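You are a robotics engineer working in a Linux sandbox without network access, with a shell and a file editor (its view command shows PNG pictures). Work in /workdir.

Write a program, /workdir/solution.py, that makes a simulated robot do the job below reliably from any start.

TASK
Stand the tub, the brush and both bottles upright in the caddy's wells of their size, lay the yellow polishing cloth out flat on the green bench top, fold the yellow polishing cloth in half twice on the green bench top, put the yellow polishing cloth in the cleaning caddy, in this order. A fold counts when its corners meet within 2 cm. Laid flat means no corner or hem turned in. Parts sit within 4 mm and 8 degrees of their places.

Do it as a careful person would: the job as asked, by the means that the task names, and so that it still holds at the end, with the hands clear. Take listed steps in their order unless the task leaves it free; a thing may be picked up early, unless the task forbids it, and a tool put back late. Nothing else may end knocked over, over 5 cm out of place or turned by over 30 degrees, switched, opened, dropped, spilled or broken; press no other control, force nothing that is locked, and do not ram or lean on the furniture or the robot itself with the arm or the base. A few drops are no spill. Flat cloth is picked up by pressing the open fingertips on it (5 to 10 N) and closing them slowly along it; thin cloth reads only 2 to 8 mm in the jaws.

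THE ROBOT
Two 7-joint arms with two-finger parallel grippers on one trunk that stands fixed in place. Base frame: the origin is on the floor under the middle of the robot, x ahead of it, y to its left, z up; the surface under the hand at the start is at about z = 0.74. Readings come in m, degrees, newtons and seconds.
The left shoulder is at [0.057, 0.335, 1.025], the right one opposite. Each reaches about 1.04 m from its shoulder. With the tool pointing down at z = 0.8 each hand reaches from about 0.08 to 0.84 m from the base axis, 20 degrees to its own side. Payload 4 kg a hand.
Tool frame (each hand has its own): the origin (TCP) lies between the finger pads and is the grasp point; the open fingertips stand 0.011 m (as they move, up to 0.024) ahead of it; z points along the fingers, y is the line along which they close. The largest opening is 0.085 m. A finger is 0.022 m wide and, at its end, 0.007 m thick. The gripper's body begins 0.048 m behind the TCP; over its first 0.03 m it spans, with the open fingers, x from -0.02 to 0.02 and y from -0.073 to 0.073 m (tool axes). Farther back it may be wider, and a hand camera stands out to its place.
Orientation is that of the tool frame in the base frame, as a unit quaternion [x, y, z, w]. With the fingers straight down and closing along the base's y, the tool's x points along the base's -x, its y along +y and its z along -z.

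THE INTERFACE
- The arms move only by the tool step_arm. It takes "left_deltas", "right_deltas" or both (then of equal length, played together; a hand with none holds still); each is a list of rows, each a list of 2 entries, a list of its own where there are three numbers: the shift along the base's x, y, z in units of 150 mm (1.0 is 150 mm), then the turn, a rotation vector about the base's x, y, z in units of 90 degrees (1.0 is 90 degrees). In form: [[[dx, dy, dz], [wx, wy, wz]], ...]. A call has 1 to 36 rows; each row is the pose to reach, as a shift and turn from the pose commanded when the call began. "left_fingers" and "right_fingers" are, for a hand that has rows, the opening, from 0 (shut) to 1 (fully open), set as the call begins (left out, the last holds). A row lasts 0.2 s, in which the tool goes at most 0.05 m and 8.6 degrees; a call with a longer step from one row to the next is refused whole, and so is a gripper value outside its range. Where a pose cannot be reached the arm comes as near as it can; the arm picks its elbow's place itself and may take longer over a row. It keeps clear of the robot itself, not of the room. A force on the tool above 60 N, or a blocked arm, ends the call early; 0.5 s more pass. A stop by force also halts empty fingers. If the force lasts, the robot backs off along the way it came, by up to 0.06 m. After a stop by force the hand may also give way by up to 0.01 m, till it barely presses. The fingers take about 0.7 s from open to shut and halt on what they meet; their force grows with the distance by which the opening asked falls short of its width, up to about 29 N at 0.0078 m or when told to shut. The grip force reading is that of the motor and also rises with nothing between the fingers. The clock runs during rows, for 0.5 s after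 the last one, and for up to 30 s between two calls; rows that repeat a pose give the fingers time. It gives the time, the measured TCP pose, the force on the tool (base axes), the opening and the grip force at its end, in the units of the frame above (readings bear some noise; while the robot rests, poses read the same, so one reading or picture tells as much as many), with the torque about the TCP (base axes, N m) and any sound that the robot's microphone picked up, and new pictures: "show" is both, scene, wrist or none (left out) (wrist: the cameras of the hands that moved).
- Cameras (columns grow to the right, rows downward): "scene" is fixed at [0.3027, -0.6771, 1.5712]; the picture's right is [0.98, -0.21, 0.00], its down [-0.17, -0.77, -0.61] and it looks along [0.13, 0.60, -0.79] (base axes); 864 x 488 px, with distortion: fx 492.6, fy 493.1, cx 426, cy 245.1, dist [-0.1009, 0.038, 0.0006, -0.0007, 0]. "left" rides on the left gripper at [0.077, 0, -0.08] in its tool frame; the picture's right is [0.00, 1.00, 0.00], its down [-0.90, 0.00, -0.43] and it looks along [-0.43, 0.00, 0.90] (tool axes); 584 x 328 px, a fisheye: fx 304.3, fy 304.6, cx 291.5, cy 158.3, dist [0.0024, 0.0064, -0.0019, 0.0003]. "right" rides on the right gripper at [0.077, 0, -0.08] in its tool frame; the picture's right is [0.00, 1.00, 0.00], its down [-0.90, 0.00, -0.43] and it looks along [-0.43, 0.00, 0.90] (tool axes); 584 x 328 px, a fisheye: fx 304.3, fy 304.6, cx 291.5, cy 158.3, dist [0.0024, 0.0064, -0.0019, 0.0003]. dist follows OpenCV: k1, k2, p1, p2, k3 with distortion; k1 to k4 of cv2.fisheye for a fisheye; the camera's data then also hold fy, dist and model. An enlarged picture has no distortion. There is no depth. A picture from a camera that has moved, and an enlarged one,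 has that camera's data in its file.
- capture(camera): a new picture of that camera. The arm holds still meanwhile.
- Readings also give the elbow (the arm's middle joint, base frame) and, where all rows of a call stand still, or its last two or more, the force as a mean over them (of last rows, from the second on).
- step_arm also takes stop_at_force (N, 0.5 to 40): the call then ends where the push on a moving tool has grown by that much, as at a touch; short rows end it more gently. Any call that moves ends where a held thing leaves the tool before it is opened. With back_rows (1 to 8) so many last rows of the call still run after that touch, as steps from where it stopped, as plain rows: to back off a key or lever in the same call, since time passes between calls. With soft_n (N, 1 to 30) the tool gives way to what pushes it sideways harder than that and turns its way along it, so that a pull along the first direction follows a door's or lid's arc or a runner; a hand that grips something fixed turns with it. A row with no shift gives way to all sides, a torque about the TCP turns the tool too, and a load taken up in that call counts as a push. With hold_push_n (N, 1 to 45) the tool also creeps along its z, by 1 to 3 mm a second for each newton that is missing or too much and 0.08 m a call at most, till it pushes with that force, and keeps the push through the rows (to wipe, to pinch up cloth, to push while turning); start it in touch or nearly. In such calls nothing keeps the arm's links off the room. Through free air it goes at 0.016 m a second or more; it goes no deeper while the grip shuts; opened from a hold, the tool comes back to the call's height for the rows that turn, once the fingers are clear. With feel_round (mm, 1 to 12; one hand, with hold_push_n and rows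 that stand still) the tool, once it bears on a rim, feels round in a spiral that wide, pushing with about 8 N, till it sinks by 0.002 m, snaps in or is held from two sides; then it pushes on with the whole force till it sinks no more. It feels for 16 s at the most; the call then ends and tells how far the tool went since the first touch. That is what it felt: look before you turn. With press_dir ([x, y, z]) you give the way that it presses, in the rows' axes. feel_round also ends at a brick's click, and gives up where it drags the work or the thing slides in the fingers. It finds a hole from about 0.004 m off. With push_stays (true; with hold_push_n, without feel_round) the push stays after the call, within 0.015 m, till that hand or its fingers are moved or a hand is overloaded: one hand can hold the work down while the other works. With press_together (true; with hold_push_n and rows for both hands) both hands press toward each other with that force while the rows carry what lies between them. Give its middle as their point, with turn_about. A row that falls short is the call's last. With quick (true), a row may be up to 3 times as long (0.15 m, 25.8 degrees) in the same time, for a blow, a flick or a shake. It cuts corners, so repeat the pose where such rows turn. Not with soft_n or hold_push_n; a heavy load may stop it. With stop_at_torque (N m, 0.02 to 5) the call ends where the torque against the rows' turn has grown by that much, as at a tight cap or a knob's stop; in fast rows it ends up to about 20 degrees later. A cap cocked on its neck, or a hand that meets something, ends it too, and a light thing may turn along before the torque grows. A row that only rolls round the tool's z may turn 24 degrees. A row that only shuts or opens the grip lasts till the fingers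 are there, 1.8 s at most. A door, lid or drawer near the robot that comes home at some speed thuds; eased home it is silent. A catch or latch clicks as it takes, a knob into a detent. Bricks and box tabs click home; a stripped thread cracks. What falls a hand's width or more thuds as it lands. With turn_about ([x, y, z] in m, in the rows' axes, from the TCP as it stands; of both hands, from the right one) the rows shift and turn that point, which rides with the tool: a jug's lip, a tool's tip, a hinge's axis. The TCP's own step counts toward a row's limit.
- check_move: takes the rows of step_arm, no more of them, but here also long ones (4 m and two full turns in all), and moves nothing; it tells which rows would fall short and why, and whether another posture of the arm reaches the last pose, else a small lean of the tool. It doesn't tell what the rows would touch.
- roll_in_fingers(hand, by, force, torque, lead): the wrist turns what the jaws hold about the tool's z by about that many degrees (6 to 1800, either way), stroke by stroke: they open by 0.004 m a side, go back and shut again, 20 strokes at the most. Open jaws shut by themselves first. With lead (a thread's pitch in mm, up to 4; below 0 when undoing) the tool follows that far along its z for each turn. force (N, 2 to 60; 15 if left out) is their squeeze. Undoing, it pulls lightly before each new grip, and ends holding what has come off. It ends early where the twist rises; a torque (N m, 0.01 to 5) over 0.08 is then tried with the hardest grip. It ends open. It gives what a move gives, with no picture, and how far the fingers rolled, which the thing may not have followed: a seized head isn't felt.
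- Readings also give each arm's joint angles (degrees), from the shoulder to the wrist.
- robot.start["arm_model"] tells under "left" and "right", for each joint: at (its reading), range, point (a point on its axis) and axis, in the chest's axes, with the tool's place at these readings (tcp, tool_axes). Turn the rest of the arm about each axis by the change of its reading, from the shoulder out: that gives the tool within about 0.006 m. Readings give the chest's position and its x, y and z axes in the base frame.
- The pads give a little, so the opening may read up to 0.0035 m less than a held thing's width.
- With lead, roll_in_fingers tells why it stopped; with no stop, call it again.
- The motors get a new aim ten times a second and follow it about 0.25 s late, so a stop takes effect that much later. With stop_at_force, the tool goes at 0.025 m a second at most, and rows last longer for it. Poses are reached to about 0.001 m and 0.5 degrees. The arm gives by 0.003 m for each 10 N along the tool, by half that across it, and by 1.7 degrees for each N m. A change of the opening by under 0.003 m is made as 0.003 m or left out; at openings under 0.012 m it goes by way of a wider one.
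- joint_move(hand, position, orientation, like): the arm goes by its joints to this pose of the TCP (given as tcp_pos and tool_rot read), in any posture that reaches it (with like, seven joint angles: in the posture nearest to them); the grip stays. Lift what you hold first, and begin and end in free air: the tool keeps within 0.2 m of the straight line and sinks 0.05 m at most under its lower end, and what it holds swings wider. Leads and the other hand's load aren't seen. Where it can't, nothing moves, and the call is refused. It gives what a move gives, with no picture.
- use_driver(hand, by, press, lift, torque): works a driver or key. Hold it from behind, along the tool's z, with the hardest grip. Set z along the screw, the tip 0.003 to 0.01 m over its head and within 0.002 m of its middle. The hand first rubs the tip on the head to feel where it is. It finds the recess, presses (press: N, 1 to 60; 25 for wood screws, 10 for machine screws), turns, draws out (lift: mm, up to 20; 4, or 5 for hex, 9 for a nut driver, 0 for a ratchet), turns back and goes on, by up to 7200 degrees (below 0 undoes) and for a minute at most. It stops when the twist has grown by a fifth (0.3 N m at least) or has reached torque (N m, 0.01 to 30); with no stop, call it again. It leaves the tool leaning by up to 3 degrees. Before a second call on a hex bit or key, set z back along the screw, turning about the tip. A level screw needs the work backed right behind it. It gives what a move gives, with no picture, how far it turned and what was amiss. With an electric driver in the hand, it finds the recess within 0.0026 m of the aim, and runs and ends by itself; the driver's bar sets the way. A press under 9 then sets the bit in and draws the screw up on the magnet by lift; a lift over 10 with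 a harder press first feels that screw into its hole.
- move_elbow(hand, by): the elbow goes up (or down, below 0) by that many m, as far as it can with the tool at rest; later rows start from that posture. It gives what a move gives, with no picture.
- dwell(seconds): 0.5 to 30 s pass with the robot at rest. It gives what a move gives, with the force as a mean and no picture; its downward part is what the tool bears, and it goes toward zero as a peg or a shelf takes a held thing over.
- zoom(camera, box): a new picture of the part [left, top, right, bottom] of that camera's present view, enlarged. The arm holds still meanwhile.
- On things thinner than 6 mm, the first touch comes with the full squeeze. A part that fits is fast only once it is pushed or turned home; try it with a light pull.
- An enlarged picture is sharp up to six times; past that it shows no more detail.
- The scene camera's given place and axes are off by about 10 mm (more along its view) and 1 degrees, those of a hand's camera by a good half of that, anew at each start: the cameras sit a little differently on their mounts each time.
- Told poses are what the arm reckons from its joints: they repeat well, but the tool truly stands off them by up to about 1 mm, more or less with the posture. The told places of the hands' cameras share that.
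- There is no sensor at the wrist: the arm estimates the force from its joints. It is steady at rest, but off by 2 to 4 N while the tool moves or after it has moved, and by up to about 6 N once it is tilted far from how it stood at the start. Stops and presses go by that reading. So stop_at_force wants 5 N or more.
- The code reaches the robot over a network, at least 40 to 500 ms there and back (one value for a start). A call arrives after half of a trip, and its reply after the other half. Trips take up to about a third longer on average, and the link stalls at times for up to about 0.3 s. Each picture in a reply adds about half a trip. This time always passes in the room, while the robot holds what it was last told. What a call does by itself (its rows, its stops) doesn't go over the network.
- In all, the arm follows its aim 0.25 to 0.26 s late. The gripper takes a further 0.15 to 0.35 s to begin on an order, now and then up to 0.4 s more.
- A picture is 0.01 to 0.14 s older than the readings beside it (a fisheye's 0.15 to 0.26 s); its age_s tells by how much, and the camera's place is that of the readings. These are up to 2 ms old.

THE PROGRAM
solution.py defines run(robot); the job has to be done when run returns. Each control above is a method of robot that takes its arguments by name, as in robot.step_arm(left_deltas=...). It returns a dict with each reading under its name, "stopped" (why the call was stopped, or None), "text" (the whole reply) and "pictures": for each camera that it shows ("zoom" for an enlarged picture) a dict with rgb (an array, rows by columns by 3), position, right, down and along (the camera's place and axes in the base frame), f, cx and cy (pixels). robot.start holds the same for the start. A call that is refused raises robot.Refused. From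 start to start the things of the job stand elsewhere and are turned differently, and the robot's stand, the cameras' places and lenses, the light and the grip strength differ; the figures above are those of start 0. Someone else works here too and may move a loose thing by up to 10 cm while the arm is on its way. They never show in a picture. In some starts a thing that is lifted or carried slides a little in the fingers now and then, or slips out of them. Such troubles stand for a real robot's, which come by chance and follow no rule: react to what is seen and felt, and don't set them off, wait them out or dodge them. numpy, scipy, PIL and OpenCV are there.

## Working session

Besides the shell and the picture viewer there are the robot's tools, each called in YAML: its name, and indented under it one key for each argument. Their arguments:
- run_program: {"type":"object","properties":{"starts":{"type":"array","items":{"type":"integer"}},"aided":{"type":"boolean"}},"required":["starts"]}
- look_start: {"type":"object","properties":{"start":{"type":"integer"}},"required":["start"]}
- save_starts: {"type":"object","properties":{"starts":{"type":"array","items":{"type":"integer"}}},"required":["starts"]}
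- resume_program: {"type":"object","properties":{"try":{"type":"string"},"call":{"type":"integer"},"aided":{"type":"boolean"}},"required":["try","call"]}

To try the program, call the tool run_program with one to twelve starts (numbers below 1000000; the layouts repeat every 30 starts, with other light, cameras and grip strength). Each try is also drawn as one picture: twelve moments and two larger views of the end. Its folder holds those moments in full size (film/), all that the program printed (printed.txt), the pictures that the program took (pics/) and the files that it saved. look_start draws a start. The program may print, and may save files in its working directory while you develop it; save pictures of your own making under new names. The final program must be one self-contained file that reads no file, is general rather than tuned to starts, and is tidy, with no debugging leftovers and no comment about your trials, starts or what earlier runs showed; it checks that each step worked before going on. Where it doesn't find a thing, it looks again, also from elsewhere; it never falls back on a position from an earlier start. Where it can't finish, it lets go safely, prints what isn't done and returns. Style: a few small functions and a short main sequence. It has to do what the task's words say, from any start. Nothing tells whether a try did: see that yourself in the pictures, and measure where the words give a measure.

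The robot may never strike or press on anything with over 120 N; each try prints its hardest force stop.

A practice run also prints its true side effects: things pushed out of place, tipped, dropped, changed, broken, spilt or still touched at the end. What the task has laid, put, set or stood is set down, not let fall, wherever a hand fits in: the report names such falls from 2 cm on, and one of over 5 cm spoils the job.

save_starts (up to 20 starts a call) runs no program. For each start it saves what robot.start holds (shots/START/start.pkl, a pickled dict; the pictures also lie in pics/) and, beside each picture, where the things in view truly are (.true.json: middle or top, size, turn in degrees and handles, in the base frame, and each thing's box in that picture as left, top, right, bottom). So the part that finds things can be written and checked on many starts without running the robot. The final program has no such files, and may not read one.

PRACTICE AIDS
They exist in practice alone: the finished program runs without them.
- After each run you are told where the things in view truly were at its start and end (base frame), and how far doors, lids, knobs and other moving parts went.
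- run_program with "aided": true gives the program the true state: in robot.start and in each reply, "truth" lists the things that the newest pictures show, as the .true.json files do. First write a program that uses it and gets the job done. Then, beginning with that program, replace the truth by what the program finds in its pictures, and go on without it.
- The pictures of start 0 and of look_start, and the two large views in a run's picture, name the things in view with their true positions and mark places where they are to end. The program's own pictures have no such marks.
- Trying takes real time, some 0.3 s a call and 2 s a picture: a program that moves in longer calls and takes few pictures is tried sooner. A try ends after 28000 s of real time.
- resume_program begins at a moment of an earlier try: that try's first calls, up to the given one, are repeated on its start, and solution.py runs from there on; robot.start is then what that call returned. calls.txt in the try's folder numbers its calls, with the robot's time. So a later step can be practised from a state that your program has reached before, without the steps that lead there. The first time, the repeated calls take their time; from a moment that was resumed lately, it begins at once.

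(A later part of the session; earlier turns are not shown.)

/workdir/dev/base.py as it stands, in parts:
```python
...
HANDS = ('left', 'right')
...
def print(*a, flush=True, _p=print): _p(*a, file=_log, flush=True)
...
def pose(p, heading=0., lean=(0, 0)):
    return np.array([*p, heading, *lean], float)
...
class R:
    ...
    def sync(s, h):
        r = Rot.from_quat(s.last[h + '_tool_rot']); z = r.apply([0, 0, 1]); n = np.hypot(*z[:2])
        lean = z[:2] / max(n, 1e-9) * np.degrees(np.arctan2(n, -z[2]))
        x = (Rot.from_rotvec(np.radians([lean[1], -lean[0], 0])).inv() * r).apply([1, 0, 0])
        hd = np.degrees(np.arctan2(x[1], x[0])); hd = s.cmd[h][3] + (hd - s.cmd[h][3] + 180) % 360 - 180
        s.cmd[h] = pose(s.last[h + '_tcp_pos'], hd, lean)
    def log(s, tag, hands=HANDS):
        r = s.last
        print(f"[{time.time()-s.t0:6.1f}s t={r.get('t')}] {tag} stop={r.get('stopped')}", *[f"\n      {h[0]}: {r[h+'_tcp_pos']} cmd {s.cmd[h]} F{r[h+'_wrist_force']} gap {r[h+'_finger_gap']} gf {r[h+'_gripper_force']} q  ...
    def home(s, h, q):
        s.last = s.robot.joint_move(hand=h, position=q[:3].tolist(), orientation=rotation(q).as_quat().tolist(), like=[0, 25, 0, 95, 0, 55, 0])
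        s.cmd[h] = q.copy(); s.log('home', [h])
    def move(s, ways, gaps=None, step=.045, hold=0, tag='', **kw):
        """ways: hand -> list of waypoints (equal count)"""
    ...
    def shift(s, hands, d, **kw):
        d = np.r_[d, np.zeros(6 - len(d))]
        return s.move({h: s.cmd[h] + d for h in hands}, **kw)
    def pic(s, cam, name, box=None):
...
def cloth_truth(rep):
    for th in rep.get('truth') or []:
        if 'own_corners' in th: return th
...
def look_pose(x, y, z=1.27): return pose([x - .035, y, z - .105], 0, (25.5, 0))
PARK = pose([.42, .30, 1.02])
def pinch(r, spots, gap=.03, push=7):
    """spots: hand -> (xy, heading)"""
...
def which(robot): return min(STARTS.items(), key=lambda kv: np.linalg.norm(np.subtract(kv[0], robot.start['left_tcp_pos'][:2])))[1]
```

```bash
cd /workdir; cat dev/base.py; echo ------; cat dev/e6.py; echo -----; cat dev/e7.py; cat dev/sheet.py
```

```text
import time, pickle, os
import numpy as np, cv2
from scipy.spatial.transform import Rotation as Rot
np.set_printoptions(precision=4, suppress=True, linewidth=200)
HANDS = ('left', 'right')
_log = open('log.txt', 'a')
def print(*a, flush=True, _p=print): _p(*a, file=_log, flush=True)
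SHOULDER = {'left': np.array([.057, .335, 1.025]), 'right': np.array([.057, -.335, 1.025])}

def rotation(pose):
    return Rot.from_rotvec(np.radians([pose[5], -pose[4], 0])) * Rot.from_euler('xz', [180, pose[3]], degrees=True)
def pose(p, heading=0., lean=(0, 0)):
    return np.array([*p, heading, *lean], float)
def wrist_span(h, q):
    return np.linalg.norm(q[:3] - .3095 * rotation(q).apply([0, 0, 1]) - SHOULDER[h])
def reachable(h, q, along=None):
    if along is None: along = (q[:2] - SHOULDER[h][:2]) / np.linalg.norm(q[:2] - SHOULDER[h][:2])
    for a in sorted(np.arange(-45, 45.1, .5), key=abs):
        t = q + np.r_[0, 0, 0, 0, a * np.asarray(along)]
        if .27 <= wrist_span(h, t) <= .712: return t
    return q

class R:
    def __init__(s, robot):
        s.robot = robot; s.last = robot.start; s.cmd = {h: np.zeros(6) for h in HANDS}; s.t0 = time.time(); s.n = 0
        for h in HANDS: s.sync(h)
    def sync(s, h):
        r = Rot.from_quat(s.last[h + '_tool_rot']); z = r.apply([0, 0, 1]); n = np.hypot(*z[:2])
        lean = z[:2] / max(n, 1e-9) * np.degrees(np.arctan2(n, -z[2]))
        x = (Rot.from_rotvec(np.radians([lean[1], -lean[0], 0])).inv() * r).apply([1, 0, 0])
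        hd = np.degrees(np.arctan2(x[1], x[0])); hd = s.cmd[h][3] + (hd - s.cmd[h][3] + 180) % 360 - 180
        s.cmd[h] = pose(s.last[h + '_tcp_pos'], hd, lean)
    def log(s, tag, hands=HANDS):
        r = s.last
        print(f"[{time.time()-s.t0:6.1f}s t={r.get('t')}] {tag} stop={r.get('stopped')}", *[f"\n      {h[0]}: {r[h+'_tcp_pos']} cmd {s.cmd[h]} F{r[h+'_wrist_force']} gap {r[h+'_finger_gap']} gf {r[h+'_gripper_force']} q {[round(v) for v in r[h+'_joint angles']]}" for h in hands if h + '_tcp_pos' in r], flush=True)
    def home(s, h, q):
        s.last = s.robot.joint_move(hand=h, position=q[:3].tolist(), orientation=rotation(q).as_quat().tolist(), like=[0, 25, 0, 95, 0, 55, 0])
        s.cmd[h] = q.copy(); s.log('home', [h])
    def move(s, ways, gaps=None, step=.045, hold=0, tag='', **kw):
        """ways: hand -> list of waypoints (equal count)"""
        ways = {h: np.vstack([s.cmd[h], w]) for h, w in ways.items()}
        rows = {h: [] for h in ways}
        for k in range(len(next(iter(ways.values()))) - 1):
            n = max(max(np.linalg.norm(w[k+1, :3] - w[k, :3]) / step, np.linalg.norm(w[k+1, 3:] - w[k, 3:]) / 7, 1) for w in ways.values())
            for h, w in ways.items(): rows[h] += [reachable(h, q) for q in np.linspace(w[k], w[k+1], int(np.ceil(n)) + 1)[1:]]
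        for h in rows: rows[h] += [rows[h][-1]] * hold
        for a in range(0, len(next(iter(rows.values()))), 36):
            args = dict(kw)
            for h, p in rows.items():
                q0 = s.cmd[h]; p = p[a:a + 36]
                args[h + '_deltas'] = [[((q[:3] - q0[:3]) / .15).tolist(), ((rotation(q) * rotation(q0).inv()).as_rotvec() / (np.pi / 2)).tolist()] for q in p]
                if gaps and h in gaps: args[h + '_fingers'] = float(np.clip(gaps[h] / .085, 0, 1))
                s.cmd[h] = p[-1].copy()
            s.last = s.robot.step_arm(**args)
            extra = [l for l in s.last['text'].split('\n') if not l.startswith(('left_', 'right_', 'chest', 't:', 'left joints', 'right joints'))]
            if extra: print('   TEXT', extra)
            for h in rows:
                if s.last['stopped'] or 'hold_push_n' in kw: s.sync(h)
                elif np.linalg.norm(s.cmd[h][:3] - s.last[h + '_tcp_pos']) > .008: print('SHORT', h, s.cmd[h]); s.sync(h)
            if s.last['stopped']: break
        s.log(tag, list(rows))
        return s.last
    def shift(s, hands, d, **kw):
        d = np.r_[d, np.zeros(6 - len(d))]
        return s.move({h: s.cmd[h] + d for h in hands}, **kw)
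    def pic(s, cam, name, box=None):
        r = s.robot.capture(camera=cam) if box is None else s.robot.zoom(camera=cam, box=[int(v) for v in box])
        p = r['pictures']['zoom' if box is not None else cam]
        pickle.dump({'pic': p, 'truth': r.get('truth'), 'state': {k: v for k, v in s.last.items() if k != 'pictures'}}, open(name + '.pkl', 'wb'))
        th = cloth_truth(r)
        print('pic', name, th and (th['own_corners'], {k: v for k, v in th.items() if k not in ('name', 'box', 'own_corners', 'corners')}), flush=True)
        s.cloth = th
        return p

def cloth_truth(rep):
    for th in rep.get('truth') or []:
        if 'own_corners' in th: return th
def unit(deg): return np.array([np.cos(np.radians(deg)), np.sin(np.radians(deg))])
def look_pose(x, y, z=1.27): return pose([x - .035, y, z - .105], 0, (25.5, 0))
PARK = pose([.42, .30, 1.02])
def pinch(r, spots, gap=.03, push=7):
    """spots: hand -> (xy, heading)"""
    q = {h: reachable(h, pose([*xy, .769], hd), unit(hd)) for h, (xy, hd) in spots.items()}
    for h in q:
        z = rotation(q[h]).apply([0, 0, 1]); q[h][:2] -= z[:2] * .024
    up = np.array([0, 0, 1, 0, 0, 0.])
    r.move({h: [q[h] + .12 * up, q[h] + .02 * up, q[h]] for h in q}, {h: gap for h in q}, tag='over')
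    r.shift(q, [0], hold=3, hold_push_n=push, tag='press')
    r.shift(q, [0], gaps={h: 0 for h in q}, hold_push_n=push, tag='shut')

STARTS = {(0.4885, 0.2384): 25, (0.5086, 0.308): 1, (0.4749, 0.2645): 2, (0.5408, 0.3935): 3, (0.5095, 0.188): 4, (0.4678, 0.2766): 5, (0.5045, 0.3726): 6, (0.4728, 0.4057): 7, (0.4598, 0.2894): 8, (0.4597, 0.2902): 9, (0.4221, 0.4834): 10, (0.435, 0.3249): 11, (0.4354, 0.3257): 12, (0.5681, 0.422): 13, (0.4287, 0.1653): 14, (0.4921, 0.231): 15, (0.4949, 0.3097): 16, (0.4892, 0.3463): 17, (0.4952, 0.3843): 18, (0.4862, 0.2418): 19, (0.4593, 0.2907): 20, (0.4476, 0.3086): 21, (0.4952, 0.4107): 22, (0.4632, 0.3963): 23, (0.4894, 0.2347): 24, (0.4936, 0.2259): 26, (0.4122, 0.2045): 27, (0.4888, 0.393): 28, (0.5427, 0.5209): 29}
def which(robot): return min(STARTS.items(), key=lambda kv: np.linalg.norm(np.subtract(kv[0], robot.start['left_tcp_pos'][:2])))[1]
------
S = {'left': 1, 'right': -1}
def nrm(v): return v / np.linalg.norm(v)
def head(d, mid=0):
    return (np.degrees(np.arctan2(d[1], d[0])) + 90 - mid + 90) % 180 - 90 + mid
def look(r, name, x, y):
    r.move({'left': PARK, 'right': look_pose(x - .04, y)}, gaps={'right': .085}); r.pic('right', name)
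    return np.array(r.cloth['own_corners'])[:, :2]
def lay(r, Y2, xn, yc, zrel=.775, wide=.15, narrow=.10):
    r.move({h: [r.cmd[h] + [0, 0, .12, 0, 0, 0], pose([xn + .2, yc + S[h] * narrow, 1.10], Y2[h], (15, 0))] for h in HANDS}, step=.04, tag='lift')
    r.move({h: r.cmd[h] + [0, S[h] * (wide - narrow), 0, 0, 0, 0] for h in HANDS}, step=.005, stop_at_force=5, tag='stretch')
    Yy = {h: r.cmd[h][1] - S[h] * .003 for h in HANDS}
    way = [(xn + .36, 1.09, 30), (xn + .33, 1.02, 30), (xn + .22, .92, 20), (xn + .10, .82, 10), (xn + .04, zrel + .01, 0), (xn, zrel, 0)]
    r.move({h: [pose([x, Yy[h], z], Y2[h], (t, 0)) for x, z, t in way] for h in HANDS}, step=.035, tag='lay')
    r.shift(HANDS, [0], gaps={'left': .045, 'right': .045}, tag='open')
    r.shift(HANDS, [[0, 0, .12]][0], tag='up')
def fold(r, jobs, gap, inset, back, zrel, top, name):
    """jobs: hand -> (hem point, target hem point, heading middle)"""
    d = {h: nrm(b - a) for h, (a, b, m) in jobs.items()}
    pinch(r, {h: (a + d[h] * (inset + gap / 2), head(d[h], m)) for h, (a, b, m) in jobs.items()}, gap)
    r.pic('right', name + 'a')
    ways = {}
    for h, (a, b, m) in jobs.items():
        p0 = r.cmd[h][:2]; p1 = b - d[h] * back; hd = r.cmd[h][3]
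        ways[h] = [pose([*(p0 + (p1 - p0) * f), z], hd) for f, z in [(.12, .765 + top * .55), (.35, .765 + top), (.65, .765 + top), (.88, .765 + top * .55), (1, zrel)]]
    r.move(ways, step=.025, tag='fold')
    r.pic('right', name + 'b')
    r.shift(jobs, [0], gaps={h: .045 for h in jobs}, tag='open')
    r.move({h: [r.cmd[h] + [*(d[h] * .01), .03, 0, 0, 0], r.cmd[h] + [*(d[h] * .02), .12, 0, 0, 0]] for h in jobs}, step=.02, tag='up')
def run(robot):
    r = R(robot); st = which(robot)
    V = {3: (.032, .002, .778, .08), 5: (.032, .002, .79, .08), 6: (.032, -.002, .778, .08), 7: (.04, .002, .778, .08), 8: (.04, -.006, .778, .06), 9: (.036, .003, .785, .10)}[st]
    C = np.array(cloth_truth(robot.start)['own_corners']); ctr = np.array(cloth_truth(robot.start)['centre'])
    caddy = [t for t in robot.start['truth'] if t['name'] == 'cleaning caddy' and 'top' in t][0]['top']
    r.home('left', PARK); r.home('right', look_pose(ctr[0], ctr[1]))
    g = .042 if st % 2 else .036
    pinch(r, {'left': (C[1, :2] + np.array([-.92, -.38]) * (g / 2 + .003), -68), 'right': (C[2, :2] + np.array([.45, .89]) * (g / 2 + .003), -27)}, g)
    yc = caddy[1] - .034 - .146 - .045 - .155; xn = max(.34, ctr[0] - .155)
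    lay(r, {'left': 0, 'right': 0}, xn, yc, V[2])
    C = look(r, 'pass1', xn + .14, yc)
    print('RESULT pass1', r.cloth['lies_open'])
    gap, inset, zrel, top = V
    if np.linalg.norm(C[0] - C[3]) < .28: return
    v = nrm(C[0] - C[3]); u = np.array([-v[1], v[0]])
    pinch(r, {'left': (C[0] - v * .016 + u * (inset + gap / 2), head(u, -90)), 'right': (C[3] + v * .016 + u * (inset + gap / 2), head(u, 90))}, gap)
    lay(r, {'left': -90, 'right': 90}, xn, yc, zrel, narrow=.125)
    C = look(r, 'flat', xn + .14, yc)[[1, 0, 3, 2]]
    print('RESULT pass2', r.cloth)
    if r.cloth['lies_open'] < .9: return
    v = nrm(C[0] - C[3]) * .016
    fold(r, {'left': (C[0] - v, C[1] - v, -90), 'right': (C[3] + v, C[2] + v, 90)}, gap, inset, gap * .5, zrel, top, 'f1')
    C = look(r, 'fold1', xn + .1, yc)[[1, 0, 3, 2]]
    print('RESULT fold1', V, C[0] - C[1], C[3] - C[2])
    w = np.array([.075, 0])
    fold(r, {'right': ((C[2] + C[3]) / 2 + w, (C[0] + C[1]) / 2 + w, 0)}, gap, inset, gap * .5, zrel + .004, top, 'f2')
    C = look(r, 'fold2', xn + .1, yc)
    print('RESULT fold2', (C - C.mean(0)).ravel())
    sp = C.mean(0) + [.075, -.148]
    pinch(r, {'right': (sp + [0, .018], 0)}, .05)
    r.pic('right', 'ta')
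    r.shift(['right'], [0, .05, .22], step=.025); r.pic('scene', 'tb')
    r.move({'right': [r.cmd['right'] + [0, 0, .08, 0, 0, 0], pose([caddy[0] + .075, caddy[1], 1.03], 90), pose([caddy[0] + .075, caddy[1], .92], 90)], 'left': [PARK + [-.1, .2, 0, 0, 0, 0]] * 3}, step=.03)
    r.move({'right': [pose([caddy[0] + x, caddy[1], z], 90) for x, z in [(.06, .895), (.0, .845), (-.045, .80), (-.06, .78)]]}, step=.015)
    r.pic('right', 'tc')
    r.shift(['right'], [0], gaps={'right': .04}); r.shift(['right'], [0, 0, .12], step=.02)
    r.move({'right': look_pose(caddy[0] - .03, caddy[1] - .05, 1.15)}, gaps={'right': .085}); r.pic('right', 'end')
    C = np.array(r.cloth['own_corners'])[:, :2]
    print('RESULT end', (C - C.mean(0)).ravel(), r.cloth)
-----
def run(robot):
    r = R(robot)
    r.pic('right', 'a'); robot.dwell(seconds=10); r.pic('right', 'b')
    r.move({'right': pose([.40, -.36, .80], 90, (0, 30))}); r.pic('right', 'hem')
    r.move({'right': pose([.45, -.25, .95], 90), 'left': pose([.45, .10, .95], 90)}, gaps={'left': .0, 'right': .035})
    def probe(tag):
        for lean in (0, 8, 16):
            out = []
            for d in np.arange(.20, .06, -.005):
                ys = {'left': -.1 + d / 2, 'right': -.1 - d / 2}; args = {}
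                for h, sg in (('left', -1), ('right', 1)):
                    q0 = r.cmd[h]; q = pose([.45, ys[h], .95], q0[3], (0, sg * lean))
                    args[h + '_deltas'] = [[((q[:3] - q0[:3]) / .15).tolist(), ((rotation(q) * rotation(q0).inv()).as_rotvec() / (np.pi / 2)).tolist()]]
                t = robot.check_move(**args)['text']
                if 'every row is in reach' not in t: print(tag, lean, 'blocked at', round(d, 3), t); break
    for a, b in ((90, -90), (90, 90), (-90, -90)):
        r.move({'right': pose([.45, -.25, .95], b), 'left': pose([.45, .10, .95], a)})
        probe((a, b))
    # side views of the right hand
    r.move({'right': pose([.45, -.25, .90], 0), 'left': pose([.45, .10, .93], -90, (0, -60))})
    r.pic('left', 'side1', [142, 0, 442, 328])
    r.move({'right': pose([.45, -.25, .90], 90)})
    r.pic('left', 'side2', [142, 0, 442, 328])
import sys,cv2,numpy as np,glob,os
# usage: sheet.py out cols width files...
out,cols,w=sys.argv[1],int(sys.argv[2]),int(sys.argv[3]); fs=sys.argv[4:]
ims=[]
for f in fs:
    if f.endswith('.pkl'):
        import pickle; d=pickle.load(open(f,'rb')); d=d.get('pic',d); im=d['rgb'][:,:,::-1].copy()
    else: im=cv2.imread(f)
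    im=cv2.resize(im,(w,int(im.shape[0]*w/im.shape[1])),interpolation=cv2.INTER_AREA)
    cv2.putText(im,os.path.basename(f)[:-4],(4,14),0,.5,(0,0,255),1); ims.append(im)
rows=[]
for i in range(0,len(ims),cols):
    r=ims[i:i+cols]; h=max(x.shape[0] for x in r)
    row=np.zeros((h,w*cols,3),np.uint8)
    for k,x in enumerate(r): row[:x.shape[0],k*w:(k+1)*w]=x
    rows.append(row)
cv2.imwrite(out,np.vstack(rows))
```

```bash
cd /workdir; python3 dev/sheet.py pics/v.png 2 600 runs/010_start8/{a,hem,side1,side2}.pkl
```

```text
(no output)
```

View /workdir/pics/v.png

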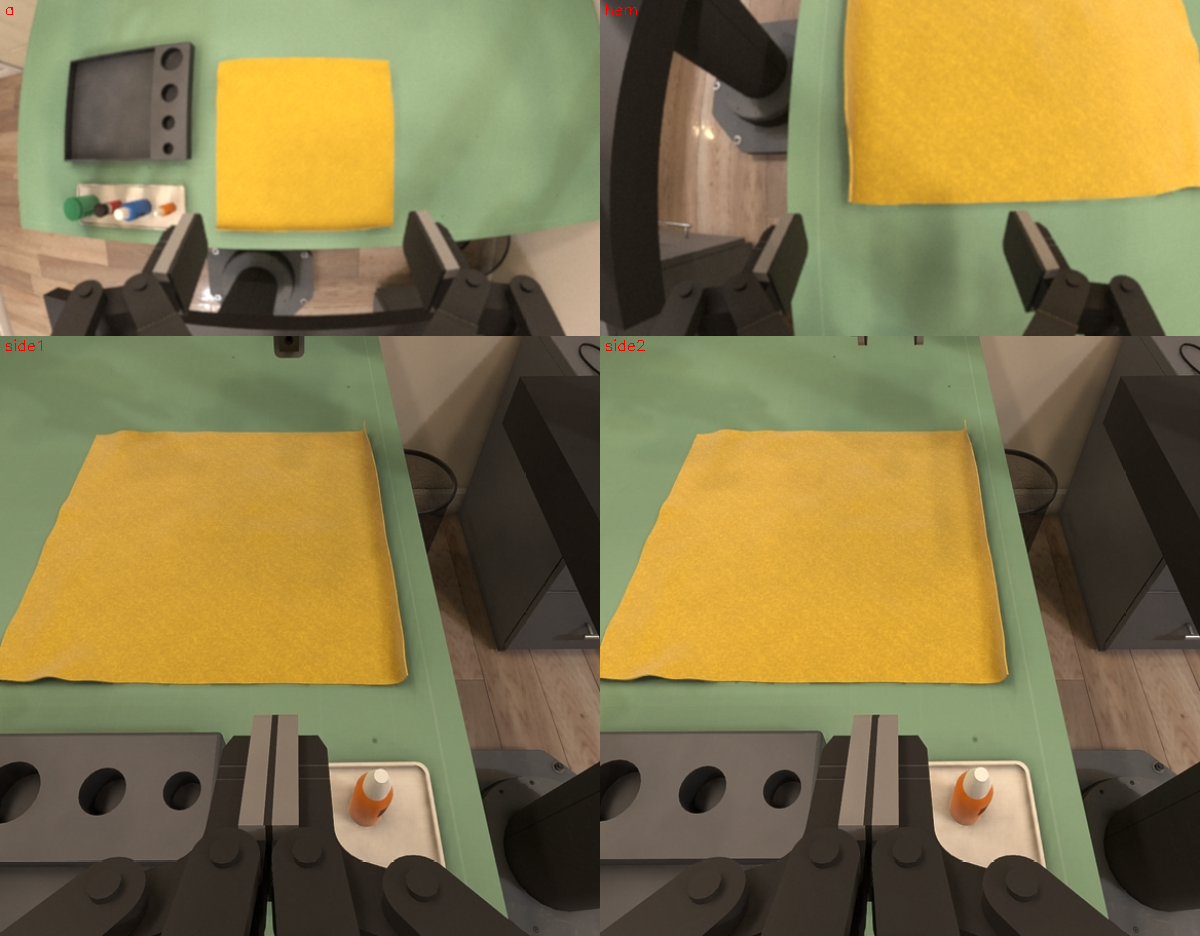

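View /workdir/start0/pics/000_scene.png

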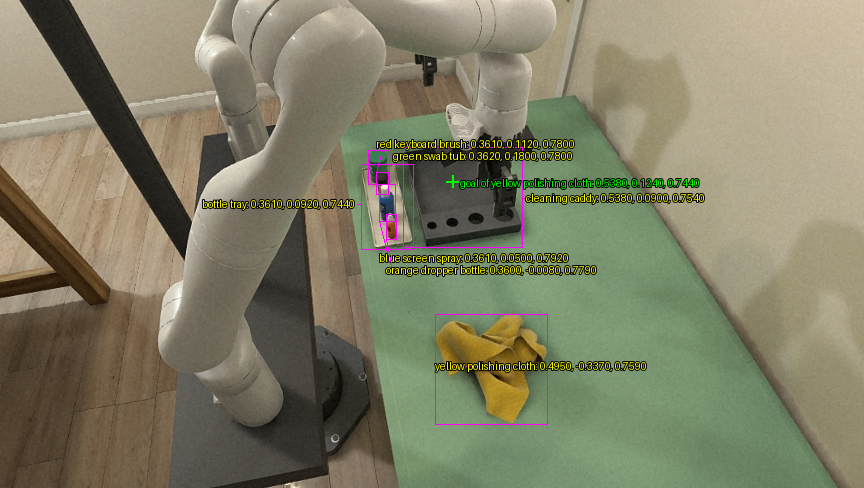

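```bash
cd /workdir; head -40 layouts.txt | cut -c1-220; grep -h "RESULT\|pic fold1" runs/009_start{7,8}/log.txt | cut -c1-260
```

```text
== 0 cam [ 0.3027 -0.6771  1.5712] [ 0.1291  0.6007 -0.789 ] L [0.4885, 0.2384, 0.9904] R [0.521, -0.1508, 0.9873] [0.0001, 0.0001, 1.0247]
    cleaning caddy [0.538, 0.09, 0.754] [0.292, 0.216, 0.028] -91.0  
    green swab tub [0.362, 0.18, 0.78] [0.045, 0.044, 0.072] -91.0  
    blue screen spray [0.361, 0.05, 0.792] [0.033, 0.032, 0.096] -91.0  
    red keyboard brush [0.361, 0.112, 0.78] [0.026, 0.025, 0.073] -91.0  
    orange dropper bottle [0.36, -0.008, 0.779] [0.02, 0.02, 0.07] -91.0  
    yellow polishing cloth [0.495, -0.337, 0.759] None None 0.25 0.803
    green bench top_top [0.63, -0.355, 0.74] [1.51, 0.68] -90.0  
    cleaning caddy_top [0.538, 0.124, 0.744] [0.212, 0.204] -91.0  
    bottle tray [0.361, 0.092, 0.744] [0.256, 0.084, 0.009] -91.0  
== 1 cam [ 0.5824 -0.6908  1.5113] [-0.1685  0.626  -0.7614] L [0.5086, 0.308, 0.9952] R [0.4446, -0.1178, 1.0671] [0.0001, 0.0, 1.0247]
    cleaning caddy [0.447, 0.107, 0.754] [0.292, 0.216, 0.028] -92.0  
    green swab tub [0.26, 0.196, 0.78] [0.045, 0.044, 0.072] -94.0  
    blue screen spray [0.251, 0.067, 0.792] [0.033, 0.032, 0.096] -94.0  
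    red keyboard brush [0.255, 0.129, 0.78] [0.026, 0.025, 0.073] -94.0  
    orange dropper bottle [0.248, 0.009, 0.779] [0.02, 0.02, 0.07] -94.0  
    yellow polishing cloth [0.395, -0.287, 0.759] None None 0.25 0.803
    green bench top_top [0.53, -0.305, 0.74] [1.51, 0.68] -90.0  
    cleaning caddy_top [0.448, 0.141, 0.744] [0.212, 0.204] -92.0  
    bottle tray [0.254, 0.109, 0.744] [0.256, 0.084, 0.009] -94.0  
== 2 cam [ 0.4513 -0.7719  1.4798] [ 0.04    0.7078 -0.7052] L [0.4749, 0.2645, 1.0249] R [0.5282, -0.1298, 1.0288] [0.0, -0.0, 1.0248]
    cleaning caddy [0.489, 0.108, 0.754] [0.292, 0.216, 0.028] -89.0  
    green swab tub [0.318, 0.208, 0.78] [0.045, 0.044, 0.072] -90.0  
    blue screen spray [0.318, 0.078, 0.792] [0.033, 0.032, 0.096] -90.0  
    red keyboard brush [0.318, 0.14, 0.78] [0.026, 0.025, 0.073] -90.0  
    orange dropper bottle [0.318, 0.02, 0.779] [0.02, 0.02, 0.07] -90.0  
    yellow polishing cloth [0.445, -0.287, 0.759] None None 0.25 0.803
    green bench top_top [0.58, -0.305, 0.74] [1.51, 0.68] -90.0  
    cleaning caddy_top [0.488, 0.142, 0.744] [0.212, 0.204] -89.0  
    bottle tray [0.318, 0.12, 0.744] [0.256, 0.084, 0.009] -90.0  
== 3 cam [ 0.7868 -0.4206  1.6291] [-0.2026  0.4239 -0.8828] L [0.5408, 0.3935, 1.0071] R [0.3736, -0.0415, 1.0444] [0.0001, -0.0002, 1.0248]
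    cleaning caddy [0.553, 0.17, 0.754] [0.292, 0.216, 0.028] -91.0  
    green swab tub [0.357, 0.254, 0.78] [0.045, 0.044, 0.072] -90.0  
    blue screen spray [0.357, 0.124, 0.792] [0.033, 0.032, 0.096] -90.0  
    red keyboard brush [0.357, 0.186, 0.78] [0.026, 0.025, 0.073] -90.0  
    orange dropper bottle [0.358, 0.066, 0.779] [0.02, 0.02, 0.07] -90.0  
    yellow polishing cloth [0.495, -0.237, 0.759] None None 0.25 0.803
    green bench top_top [0.63, -0.255, 0.74] [1.51, 0.68] -90.0  
    cleaning caddy_top [0.554, 0.204, 0.744] [0.212, 0.204] -91.0  
    bottle tray [0.357, 0.166, 0.744] [0.256, 0.084, 0.009] -90.0  
RESULT pass1 0.8
RESULT pass2 {'name': 'yellow polishing cloth', 'centre': [0.447, -0.197, 0.742], 'corners': [[0.327, -0.341, 0.752], [0.583, -0.361, 0.741], [0.608, -0.051, 0.741], [0.327, -0.03, 0.741]], 'top_z': 0.755, 'own_corners': [[0.352, -0.029, 0.742], [0.608, -0.051
RESULT pass1 0.86
RESULT pass2 {'name': 'yellow polishing cloth', 'centre': [0.516, -0.188, 0.742], 'corners': [[0.369, -0.028, 0.756], [0.372, -0.344, 0.741], [0.671, -0.344, 0.741], [0.669, -0.034, 0.744]], 'top_z': 0.757, 'own_corners': [[0.369, -0.028, 0.756], [0.669, -0.03
pic fold1 ([[0.364, -0.027, 0.744], [0.36, -0.03, 0.746], [0.37, -0.338, 0.762], [0.372, -0.341, 0.745]], {'centre': [0.439, -0.183, 0.743], 'top_z': 0.762, 'lies_open': 0.51})
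RESULT fold1 (0.04, -0.006, 0.778, 0.06) [-0.004 -0.003] [-0.002  0.003]
RESULT fold2 [ 0.0037 -0.011   0.0007 -0.011  -0.0093  0.013   0.0047  0.009 ]
RESULT end [ 0.0175 -0.0208  0.0105  0.0182 -0.0005 -0.0158 -0.0275  0.0182] {'name': 'yellow polishing cloth', 'centre': [0.584, 0.201, 0.756], 'corners': [[0.501, 0.145, 0.76], [0.669, 0.114, 0.745], [0.658, 0.266, 0.745], [0.536, 0.273, 0.783]], 'top_z': 0.
```

```bash
cd /workdir; python3 - <<'E'
import re,json,glob
for s in range(30):
    T=json.load(open(glob.glob(f'shots/{s}/pics/*scene.true.json')[0]))
    T=T if isinstance(T,list) else T.get('things',T)
    d={}
    for t in T:
        d[t['name']+('_top' if 'top' in t else '')]=t
    b=d.get('green bench top_top'); c=d.get('cleaning caddy_top'); cl=d.get('yellow polishing cloth')
    print(s,'near',b and round(b['top'][0]-.34,3),'comp',c and c['top'][:2],'heap',cl and cl['centre'][:2], end=' | ' if s%2==0 else '\n')
E
```

```text
0 near 0.29 comp [0.538, 0.124] heap [0.495, -0.337] | 1 near 0.19 comp [0.448, 0.141] heap [0.395, -0.287]
2 near 0.24 comp [0.488, 0.142] heap [0.445, -0.287] | 3 near 0.29 comp [0.554, 0.204] heap [0.495, -0.237]
4 near 0.19 comp [0.441, 0.097] heap [0.395, -0.337] | 5 near 0.29 comp [0.555, 0.204] heap [0.495, -0.237]
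6 near 0.29 comp [0.549, 0.214] heap [0.495, -0.237] | 7 near 0.19 comp [0.439, 0.202] heap [0.395, -0.237]
8 near 0.34 comp [0.6, 0.196] heap [0.545, -0.237] | 9 near 0.24 comp [0.501, 0.191] heap [0.445, -0.237]
10 near 0.19 comp [0.437, 0.3] heap [0.395, -0.187] | 11 near 0.29 comp [0.555, 0.254] heap [0.495, -0.187]
12 near 0.19 comp [0.444, 0.241] heap [0.395, -0.237] | 13 near 0.24 comp [0.496, 0.192] heap [0.445, -0.237]
14 near 0.19 comp [0.445, 0.108] heap [0.395, -0.337] | 15 near 0.24 comp [0.5, 0.148] heap [0.445, -0.287]
16 near 0.19 comp [0.45, 0.223] heap [0.395, -0.237] | 17 near 0.29 comp [0.542, 0.255] heap [0.495, -0.187]
18 near 0.24 comp [0.496, 0.218] heap [0.445, -0.237] | 19 near 0.29 comp [0.547, 0.172] heap [0.495, -0.287]
20 near 0.24 comp [0.499, 0.24] heap [0.445, -0.237] | 21 near 0.29 comp [0.542, 0.155] heap [0.495, -0.287]
22 near 0.19 comp [0.453, 0.195] heap [0.395, -0.237] | 23 near 0.24 comp [0.505, 0.304] heap [0.445, -0.137]
24 near 0.29 comp [0.54, 0.093] heap [0.495, -0.337] | 25 near 0.24 comp [0.496, 0.114] heap [0.445, -0.337]
26 near 0.29 comp [0.549, 0.175] heap [0.495, -0.287] | 27 near 0.19 comp [0.45, 0.139] heap [0.395, -0.287]
28 near 0.29 comp [0.545, 0.213] heap [0.495, -0.237] | 29 near 0.29 comp [0.546, 0.263] heap [0.495, -0.187]
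```

```bash
cd /workdir; python3 - <<'E'
s=open('dev/base.py').read()
s=s.replace("""                if s.last['stopped'] or 'hold_push_n' in kw: s.sync(h)
                elif np.linalg.norm(s.cmd[h][:3] - s.last[h + '_tcp_pos']) > .008: print('SHORT', h, s.cmd[h]); s.sync(h)
""","""                if not (s.last['stopped'] or 'hold_push_n' in kw) and np.linalg.norm(s.cmd[h][:3] - s.last[h + '_tcp_pos']) > .008: print('SHORT', h, s.cmd[h])
                s.sync(h)
""")
s=s.replace("        s.cmd[h] = q.copy(); s.log('home', [h])","        s.cmd[h] = q.copy(); s.sync(h); s.log('home', [h])")
s=s.replace(""" cmd {s.cmd[h]} F""",""" a {s.cmd[h][3:].round(0)} F""")
open('dev/base.py','w').write(s)
E
cat > dev/e8.py <<'E'
S = {'left': 1, 'right': -1}
def nrm(v): return v / np.linalg.norm(v)
def head(d, mid=0):
    return (np.degrees(np.arctan2(d[1], d[0])) + 90 - mid + 90) % 180 - 90 + mid
def look(r, name, x, y, z=1.22):
    r.move({'left': PARK, 'right': look_pose(x - .04, y, z)}, gaps={'right': .085}); r.pic('right', name)
    return np.array(r.cloth['own_corners'])
def lay1(r, xn, yc):
    r.move({h: [r.cmd[h] + [0, 0, .12, 0, 0, 0], pose([xn + .2, yc + S[h] * .10, 1.10], 0, (15, 0))] for h in HANDS}, step=.04, tag='lift')
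    r.move({h: r.cmd[h] + [0, S[h] * .05, 0, 0, 0, 0] for h in HANDS}, step=.005, stop_at_force=5, tag='stretch')
    Yy = {h: r.cmd[h][1] - S[h] * .003 for h in HANDS}
    way = [(xn + .36, 1.09, 30), (xn + .33, 1.02, 30), (xn + .22, .92, 20), (xn + .10, .82, 10), (xn + .04, .79, 0), (xn, .78, 0)]
    r.move({h: [pose([x, Yy[h], z], 0, (t, 0)) for x, z, t in way] for h in HANDS}, step=.035, tag='lay')
    r.shift(HANDS, [0], gaps={'left': .045, 'right': .045}, tag='open')
    r.shift(HANDS, [0, 0, .12], tag='up')
def carry(r, mids, step=.035, tag='', axis=None):
    """both hands keep their offset from the middle; mids: list of (x, y, z, leanx, leany)"""
    m = (r.cmd['left'][:2] + r.cmd['right'][:2]) / 2
    off = {h: r.cmd[h][:2] - m for h in HANDS}
    if axis is not None: off = {h: np.array(axis) * np.linalg.norm(o) * np.sign(np.dot(o, axis)) for h, o in off.items()}
    r.move({h: [pose([*(np.array(w[:2]) + off[h]), w[2]], r.cmd[h][3], w[3:]) for w in mids] for h in HANDS}, step=step, tag=tag)
def hang_fold(r, spots, gap, end, d, over, lean, name, zrel=.778, L=.155):
    pinch(r, spots, gap)
    m = (r.cmd['left'][:2] + r.cmd['right'][:2]) / 2; d = np.array(d, float); end = np.array(end); ax = np.abs(d[::-1])
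    top = .764 + L + .01; s0 = end - d * (L + over)
    carry(r, [(*m, top - .04, 0, 0), (*m, top + .02, 0, 0), (*s0, top + .02, *(-d * lean))], .025, 'lift', ax)
    r.pic('scene', name + 'a')
    carry(r, [(*(s0 + d * .02), top - .025, *(-d * lean)), (*(s0 + d * (L + over) * .5), (top + zrel) / 2, *(-d * lean * .6)), (*(end - d * .02), zrel + .01, 0, 0), (*end, zrel, 0, 0)], .02, 'lay', ax)
    r.shift(HANDS, [0], gaps={h: .03 for h in HANDS}, tag='open')
    r.shift(HANDS, [0, 0, .12], step=.025, tag='up')
def run(robot):
    r = R(robot); st = which(robot)
    #        angle gap inset flip unpinch foldgap
    V = {3: (0, .04, -.006, 1, 0, .04), 5: (0, .036, -.004, 0, 0, .05), 6: (0, .04, -.008, 0, 0, .06),
         7: (90, .036, -.004, 0, 0, .04), 8: (90, .04, -.008, 0, 0, .05), 9: (90, .036, -.004, 1, 0, .06),
         11: (45, .04, .0, 0, 0, .04), 13: (45, .04, -.004, 0, 0, .05), 24: (45, .04, 0, 1, 0, .05),
         15: (90, .036, .005, 0, 1, .04), 4: (90, .045, .005, 0, 1, .05), 23: (0, .045, .005, 0, 1, .06)}[st]
    C = np.array(cloth_truth(robot.start)['own_corners']); ctr = np.array(cloth_truth(robot.start)['centre'])
    caddy = [t for t in robot.start['truth'] if t['name'] == 'cleaning caddy' and 'top' in t][0]['top']
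    r.home('left', PARK); r.home('right', look_pose(ctr[0], ctr[1]))
    g = .04
    pinch(r, {'left': (C[1, :2] + np.array([-.92, -.38]) * (g / 2 + .003), -68), 'right': (C[2, :2] + np.array([.45, .89]) * (g / 2 + .003), -27)}, g)
    ye = caddy[1] - .18; yc = ye - .08 - .155; xn = max(.33, ctr[0] - .165)
    lay1(r, xn, yc)
    C = look(r, 'pass1', xn + .14, yc)[:, :2]
    print('RESULT pass1', r.cloth['lies_open'])
    ang, gap, inset, flip, unp, fgap = V
    if np.linalg.norm(C[0] - C[3]) < .28: return
    v = nrm(C[0] - C[3]); u = np.array([-v[1], v[0]]); spots = {}; D = {}
    for h, c in (('left', C[0]), ('right', C[3])):
        w = -S[h] * v; d = D[h] = np.cos(np.radians(ang)) * u + np.sin(np.radians(ang)) * w
        spots[h] = (c + d * (inset + gap / 2) + {0: w * .016, 45: 0, 90: u * .014}[ang], head(d, -S[h] * 20))
    pinch(r, spots, gap)
    zref = {h: r.cmd[h][2] for h in HANDS}; m = (r.cmd['left'][:2] + r.cmd['right'][:2]) / 2
    if flip:
        carry(r, [(*m, .88, 0, 0), (xn + .2, yc, 1.10, 15, 0), (xn + .36, yc, 1.09, 30, 0), (xn + .33, yc, 1.02, 30, 0), (xn + .22, yc, .92, 20, 0), (xn + .10, yc, .82, 10, 0), (xn + .05, yc, .785, 0, 0), (xn + .02, yc, .775, 0, 0)], tag='lay', axis=(0, 1))
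        out = {h: -D[h] * [-1, 1] for h in HANDS} if ang != 45 else {h: np.array([-.707, S[h] * .707]) for h in HANDS}
    else:
        carry(r, [(*m, .88, 0, 0), (xn + .1, yc, 1.09, 0, 0), (xn - .06, yc, 1.09, 0, 0), (xn - .02, yc, 1.03, 0, 0), (xn + .10, yc, .92, 0, 0), (xn + .22, yc, .82, 0, 0), (xn + .27, yc, .785, 0, 0), (xn + .30, yc, .775, 0, 0)], tag='lay', axis=(0, 1))
        out = {h: -D[h] for h in HANDS}
    r.move({h: np.r_[r.cmd[h][:2], zref[h] + .004, r.cmd[h][3:]] for h in HANDS}, tag='down')
    r.pic('right', 'held')
    if unp:
        r.shift(HANDS, [0], hold=2, hold_push_n=4, tag='press')
        r.shift(HANDS, [0], gaps={h: gap + .006 for h in HANDS}, hold_push_n=4, tag='open')
    else:
        r.shift(HANDS, [0], gaps={h: gap for h in HANDS}, tag='open')
        r.move({h: r.cmd[h] + [*(out[h] * (gap / 2 + .03)), 0, 0, 0, 0] for h in HANDS}, step=.01, tag='sweep')
    r.shift(HANDS, [0, 0, .12], tag='up')
    C = look(r, 'flat', xn + .14, yc)
    print('RESULT pass2', V, r.cloth['lies_open'], r.cloth['top_z'], C[:, 2])
    if r.cloth['lies_open'] < .93: return
    C = C[:, :2]; o = np.argsort(C[:, 0]); a, b = C[o[:2]].mean(0), C[o[2:]].mean(0); u = nrm(b - a)
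    hd = np.degrees(np.arctan2(u[1], u[0]))
    hang_fold(r, {'left': (a + u * .014, hd), 'right': (b - u * .014, hd)}, fgap, (xn + .155, ye - .085), (0, 1), .05, 20, 'f1')
    C3 = look(r, 'fold1', xn + .14, ye - .16, 1.17); C = C3[:, :2]
    print('RESULT fold1', fgap, C3[o[0]] - C3[o[1]], C3[o[2]] - C3[o[3]], r.cloth['top_z'])
    a, b = C[o[:2]].mean(0), C[o[2:]].mean(0); u = nrm(b - a); v = np.array([-u[1], u[0]]); m = (a + b) / 2
    hd = np.degrees(np.arctan2(u[1], u[0]))
    hang_fold(r, {'left': (m + v * .136, hd + 90), 'right': (m + v * .014, hd - 90)}, fgap, (xn + .05, ye - .16), (-1, 0), .06, 20, 'f2', .782)
    C3 = look(r, 'fold2', xn + .12, ye - .16, 1.1); C = C3[:, :2]
    print('RESULT fold2', fgap, (C3 - C3.mean(0)).ravel(), r.cloth['top_z'])
    m = C.mean(0) + [-.15 + .014, 0]
    pinch(r, {'left': (m + [0, .136], 90), 'right': (m + [0, .014], -90)}, .045)
    m = (r.cmd['left'][:2] + r.cmd['right'][:2]) / 2; cx, cy = caddy[:2]
    carry(r, [(*m, .86, 0, 0), (m[0] + .08, m[1], .96, 0, 0), (m[0] + .1, m[1], 1.04, 0, 0), (cx + .07, cy, 1.04, 30, 0), (cx + .085, cy, .95, 30, 0)], .03, 'carry', (0, 1))
    r.pic('scene', 'ta')
    carry(r, [(cx + .07, cy, .905, 28, 0), (cx, cy, .85, 15, 0), (cx - .06, cy, .80, 3, 0), (cx - .072, cy, .786, 0, 0)], .015, 'lay', (0, 1))
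    r.shift(HANDS, [0], gaps={h: .03 for h in HANDS}, tag='open')
    r.shift(HANDS, [0, 0, .14], step=.025, tag='up')
    r.move({'right': PARK * [1, -1, 1, 1, 1, 1], 'left': look_pose(cx - .03, cy, 1.1)}, gaps={'left': .085}); r.pic('left', 'end')
    C3 = np.array(r.cloth['own_corners'])
    print('RESULT end', (C3 - C3.mean(0)).ravel(), r.cloth['top_z'])
E
cat dev/base.py dev/e8.py > solution.py; python3 -c "import ast;ast.parse(open('solution.py').read())"
```

```text
(no output)
```

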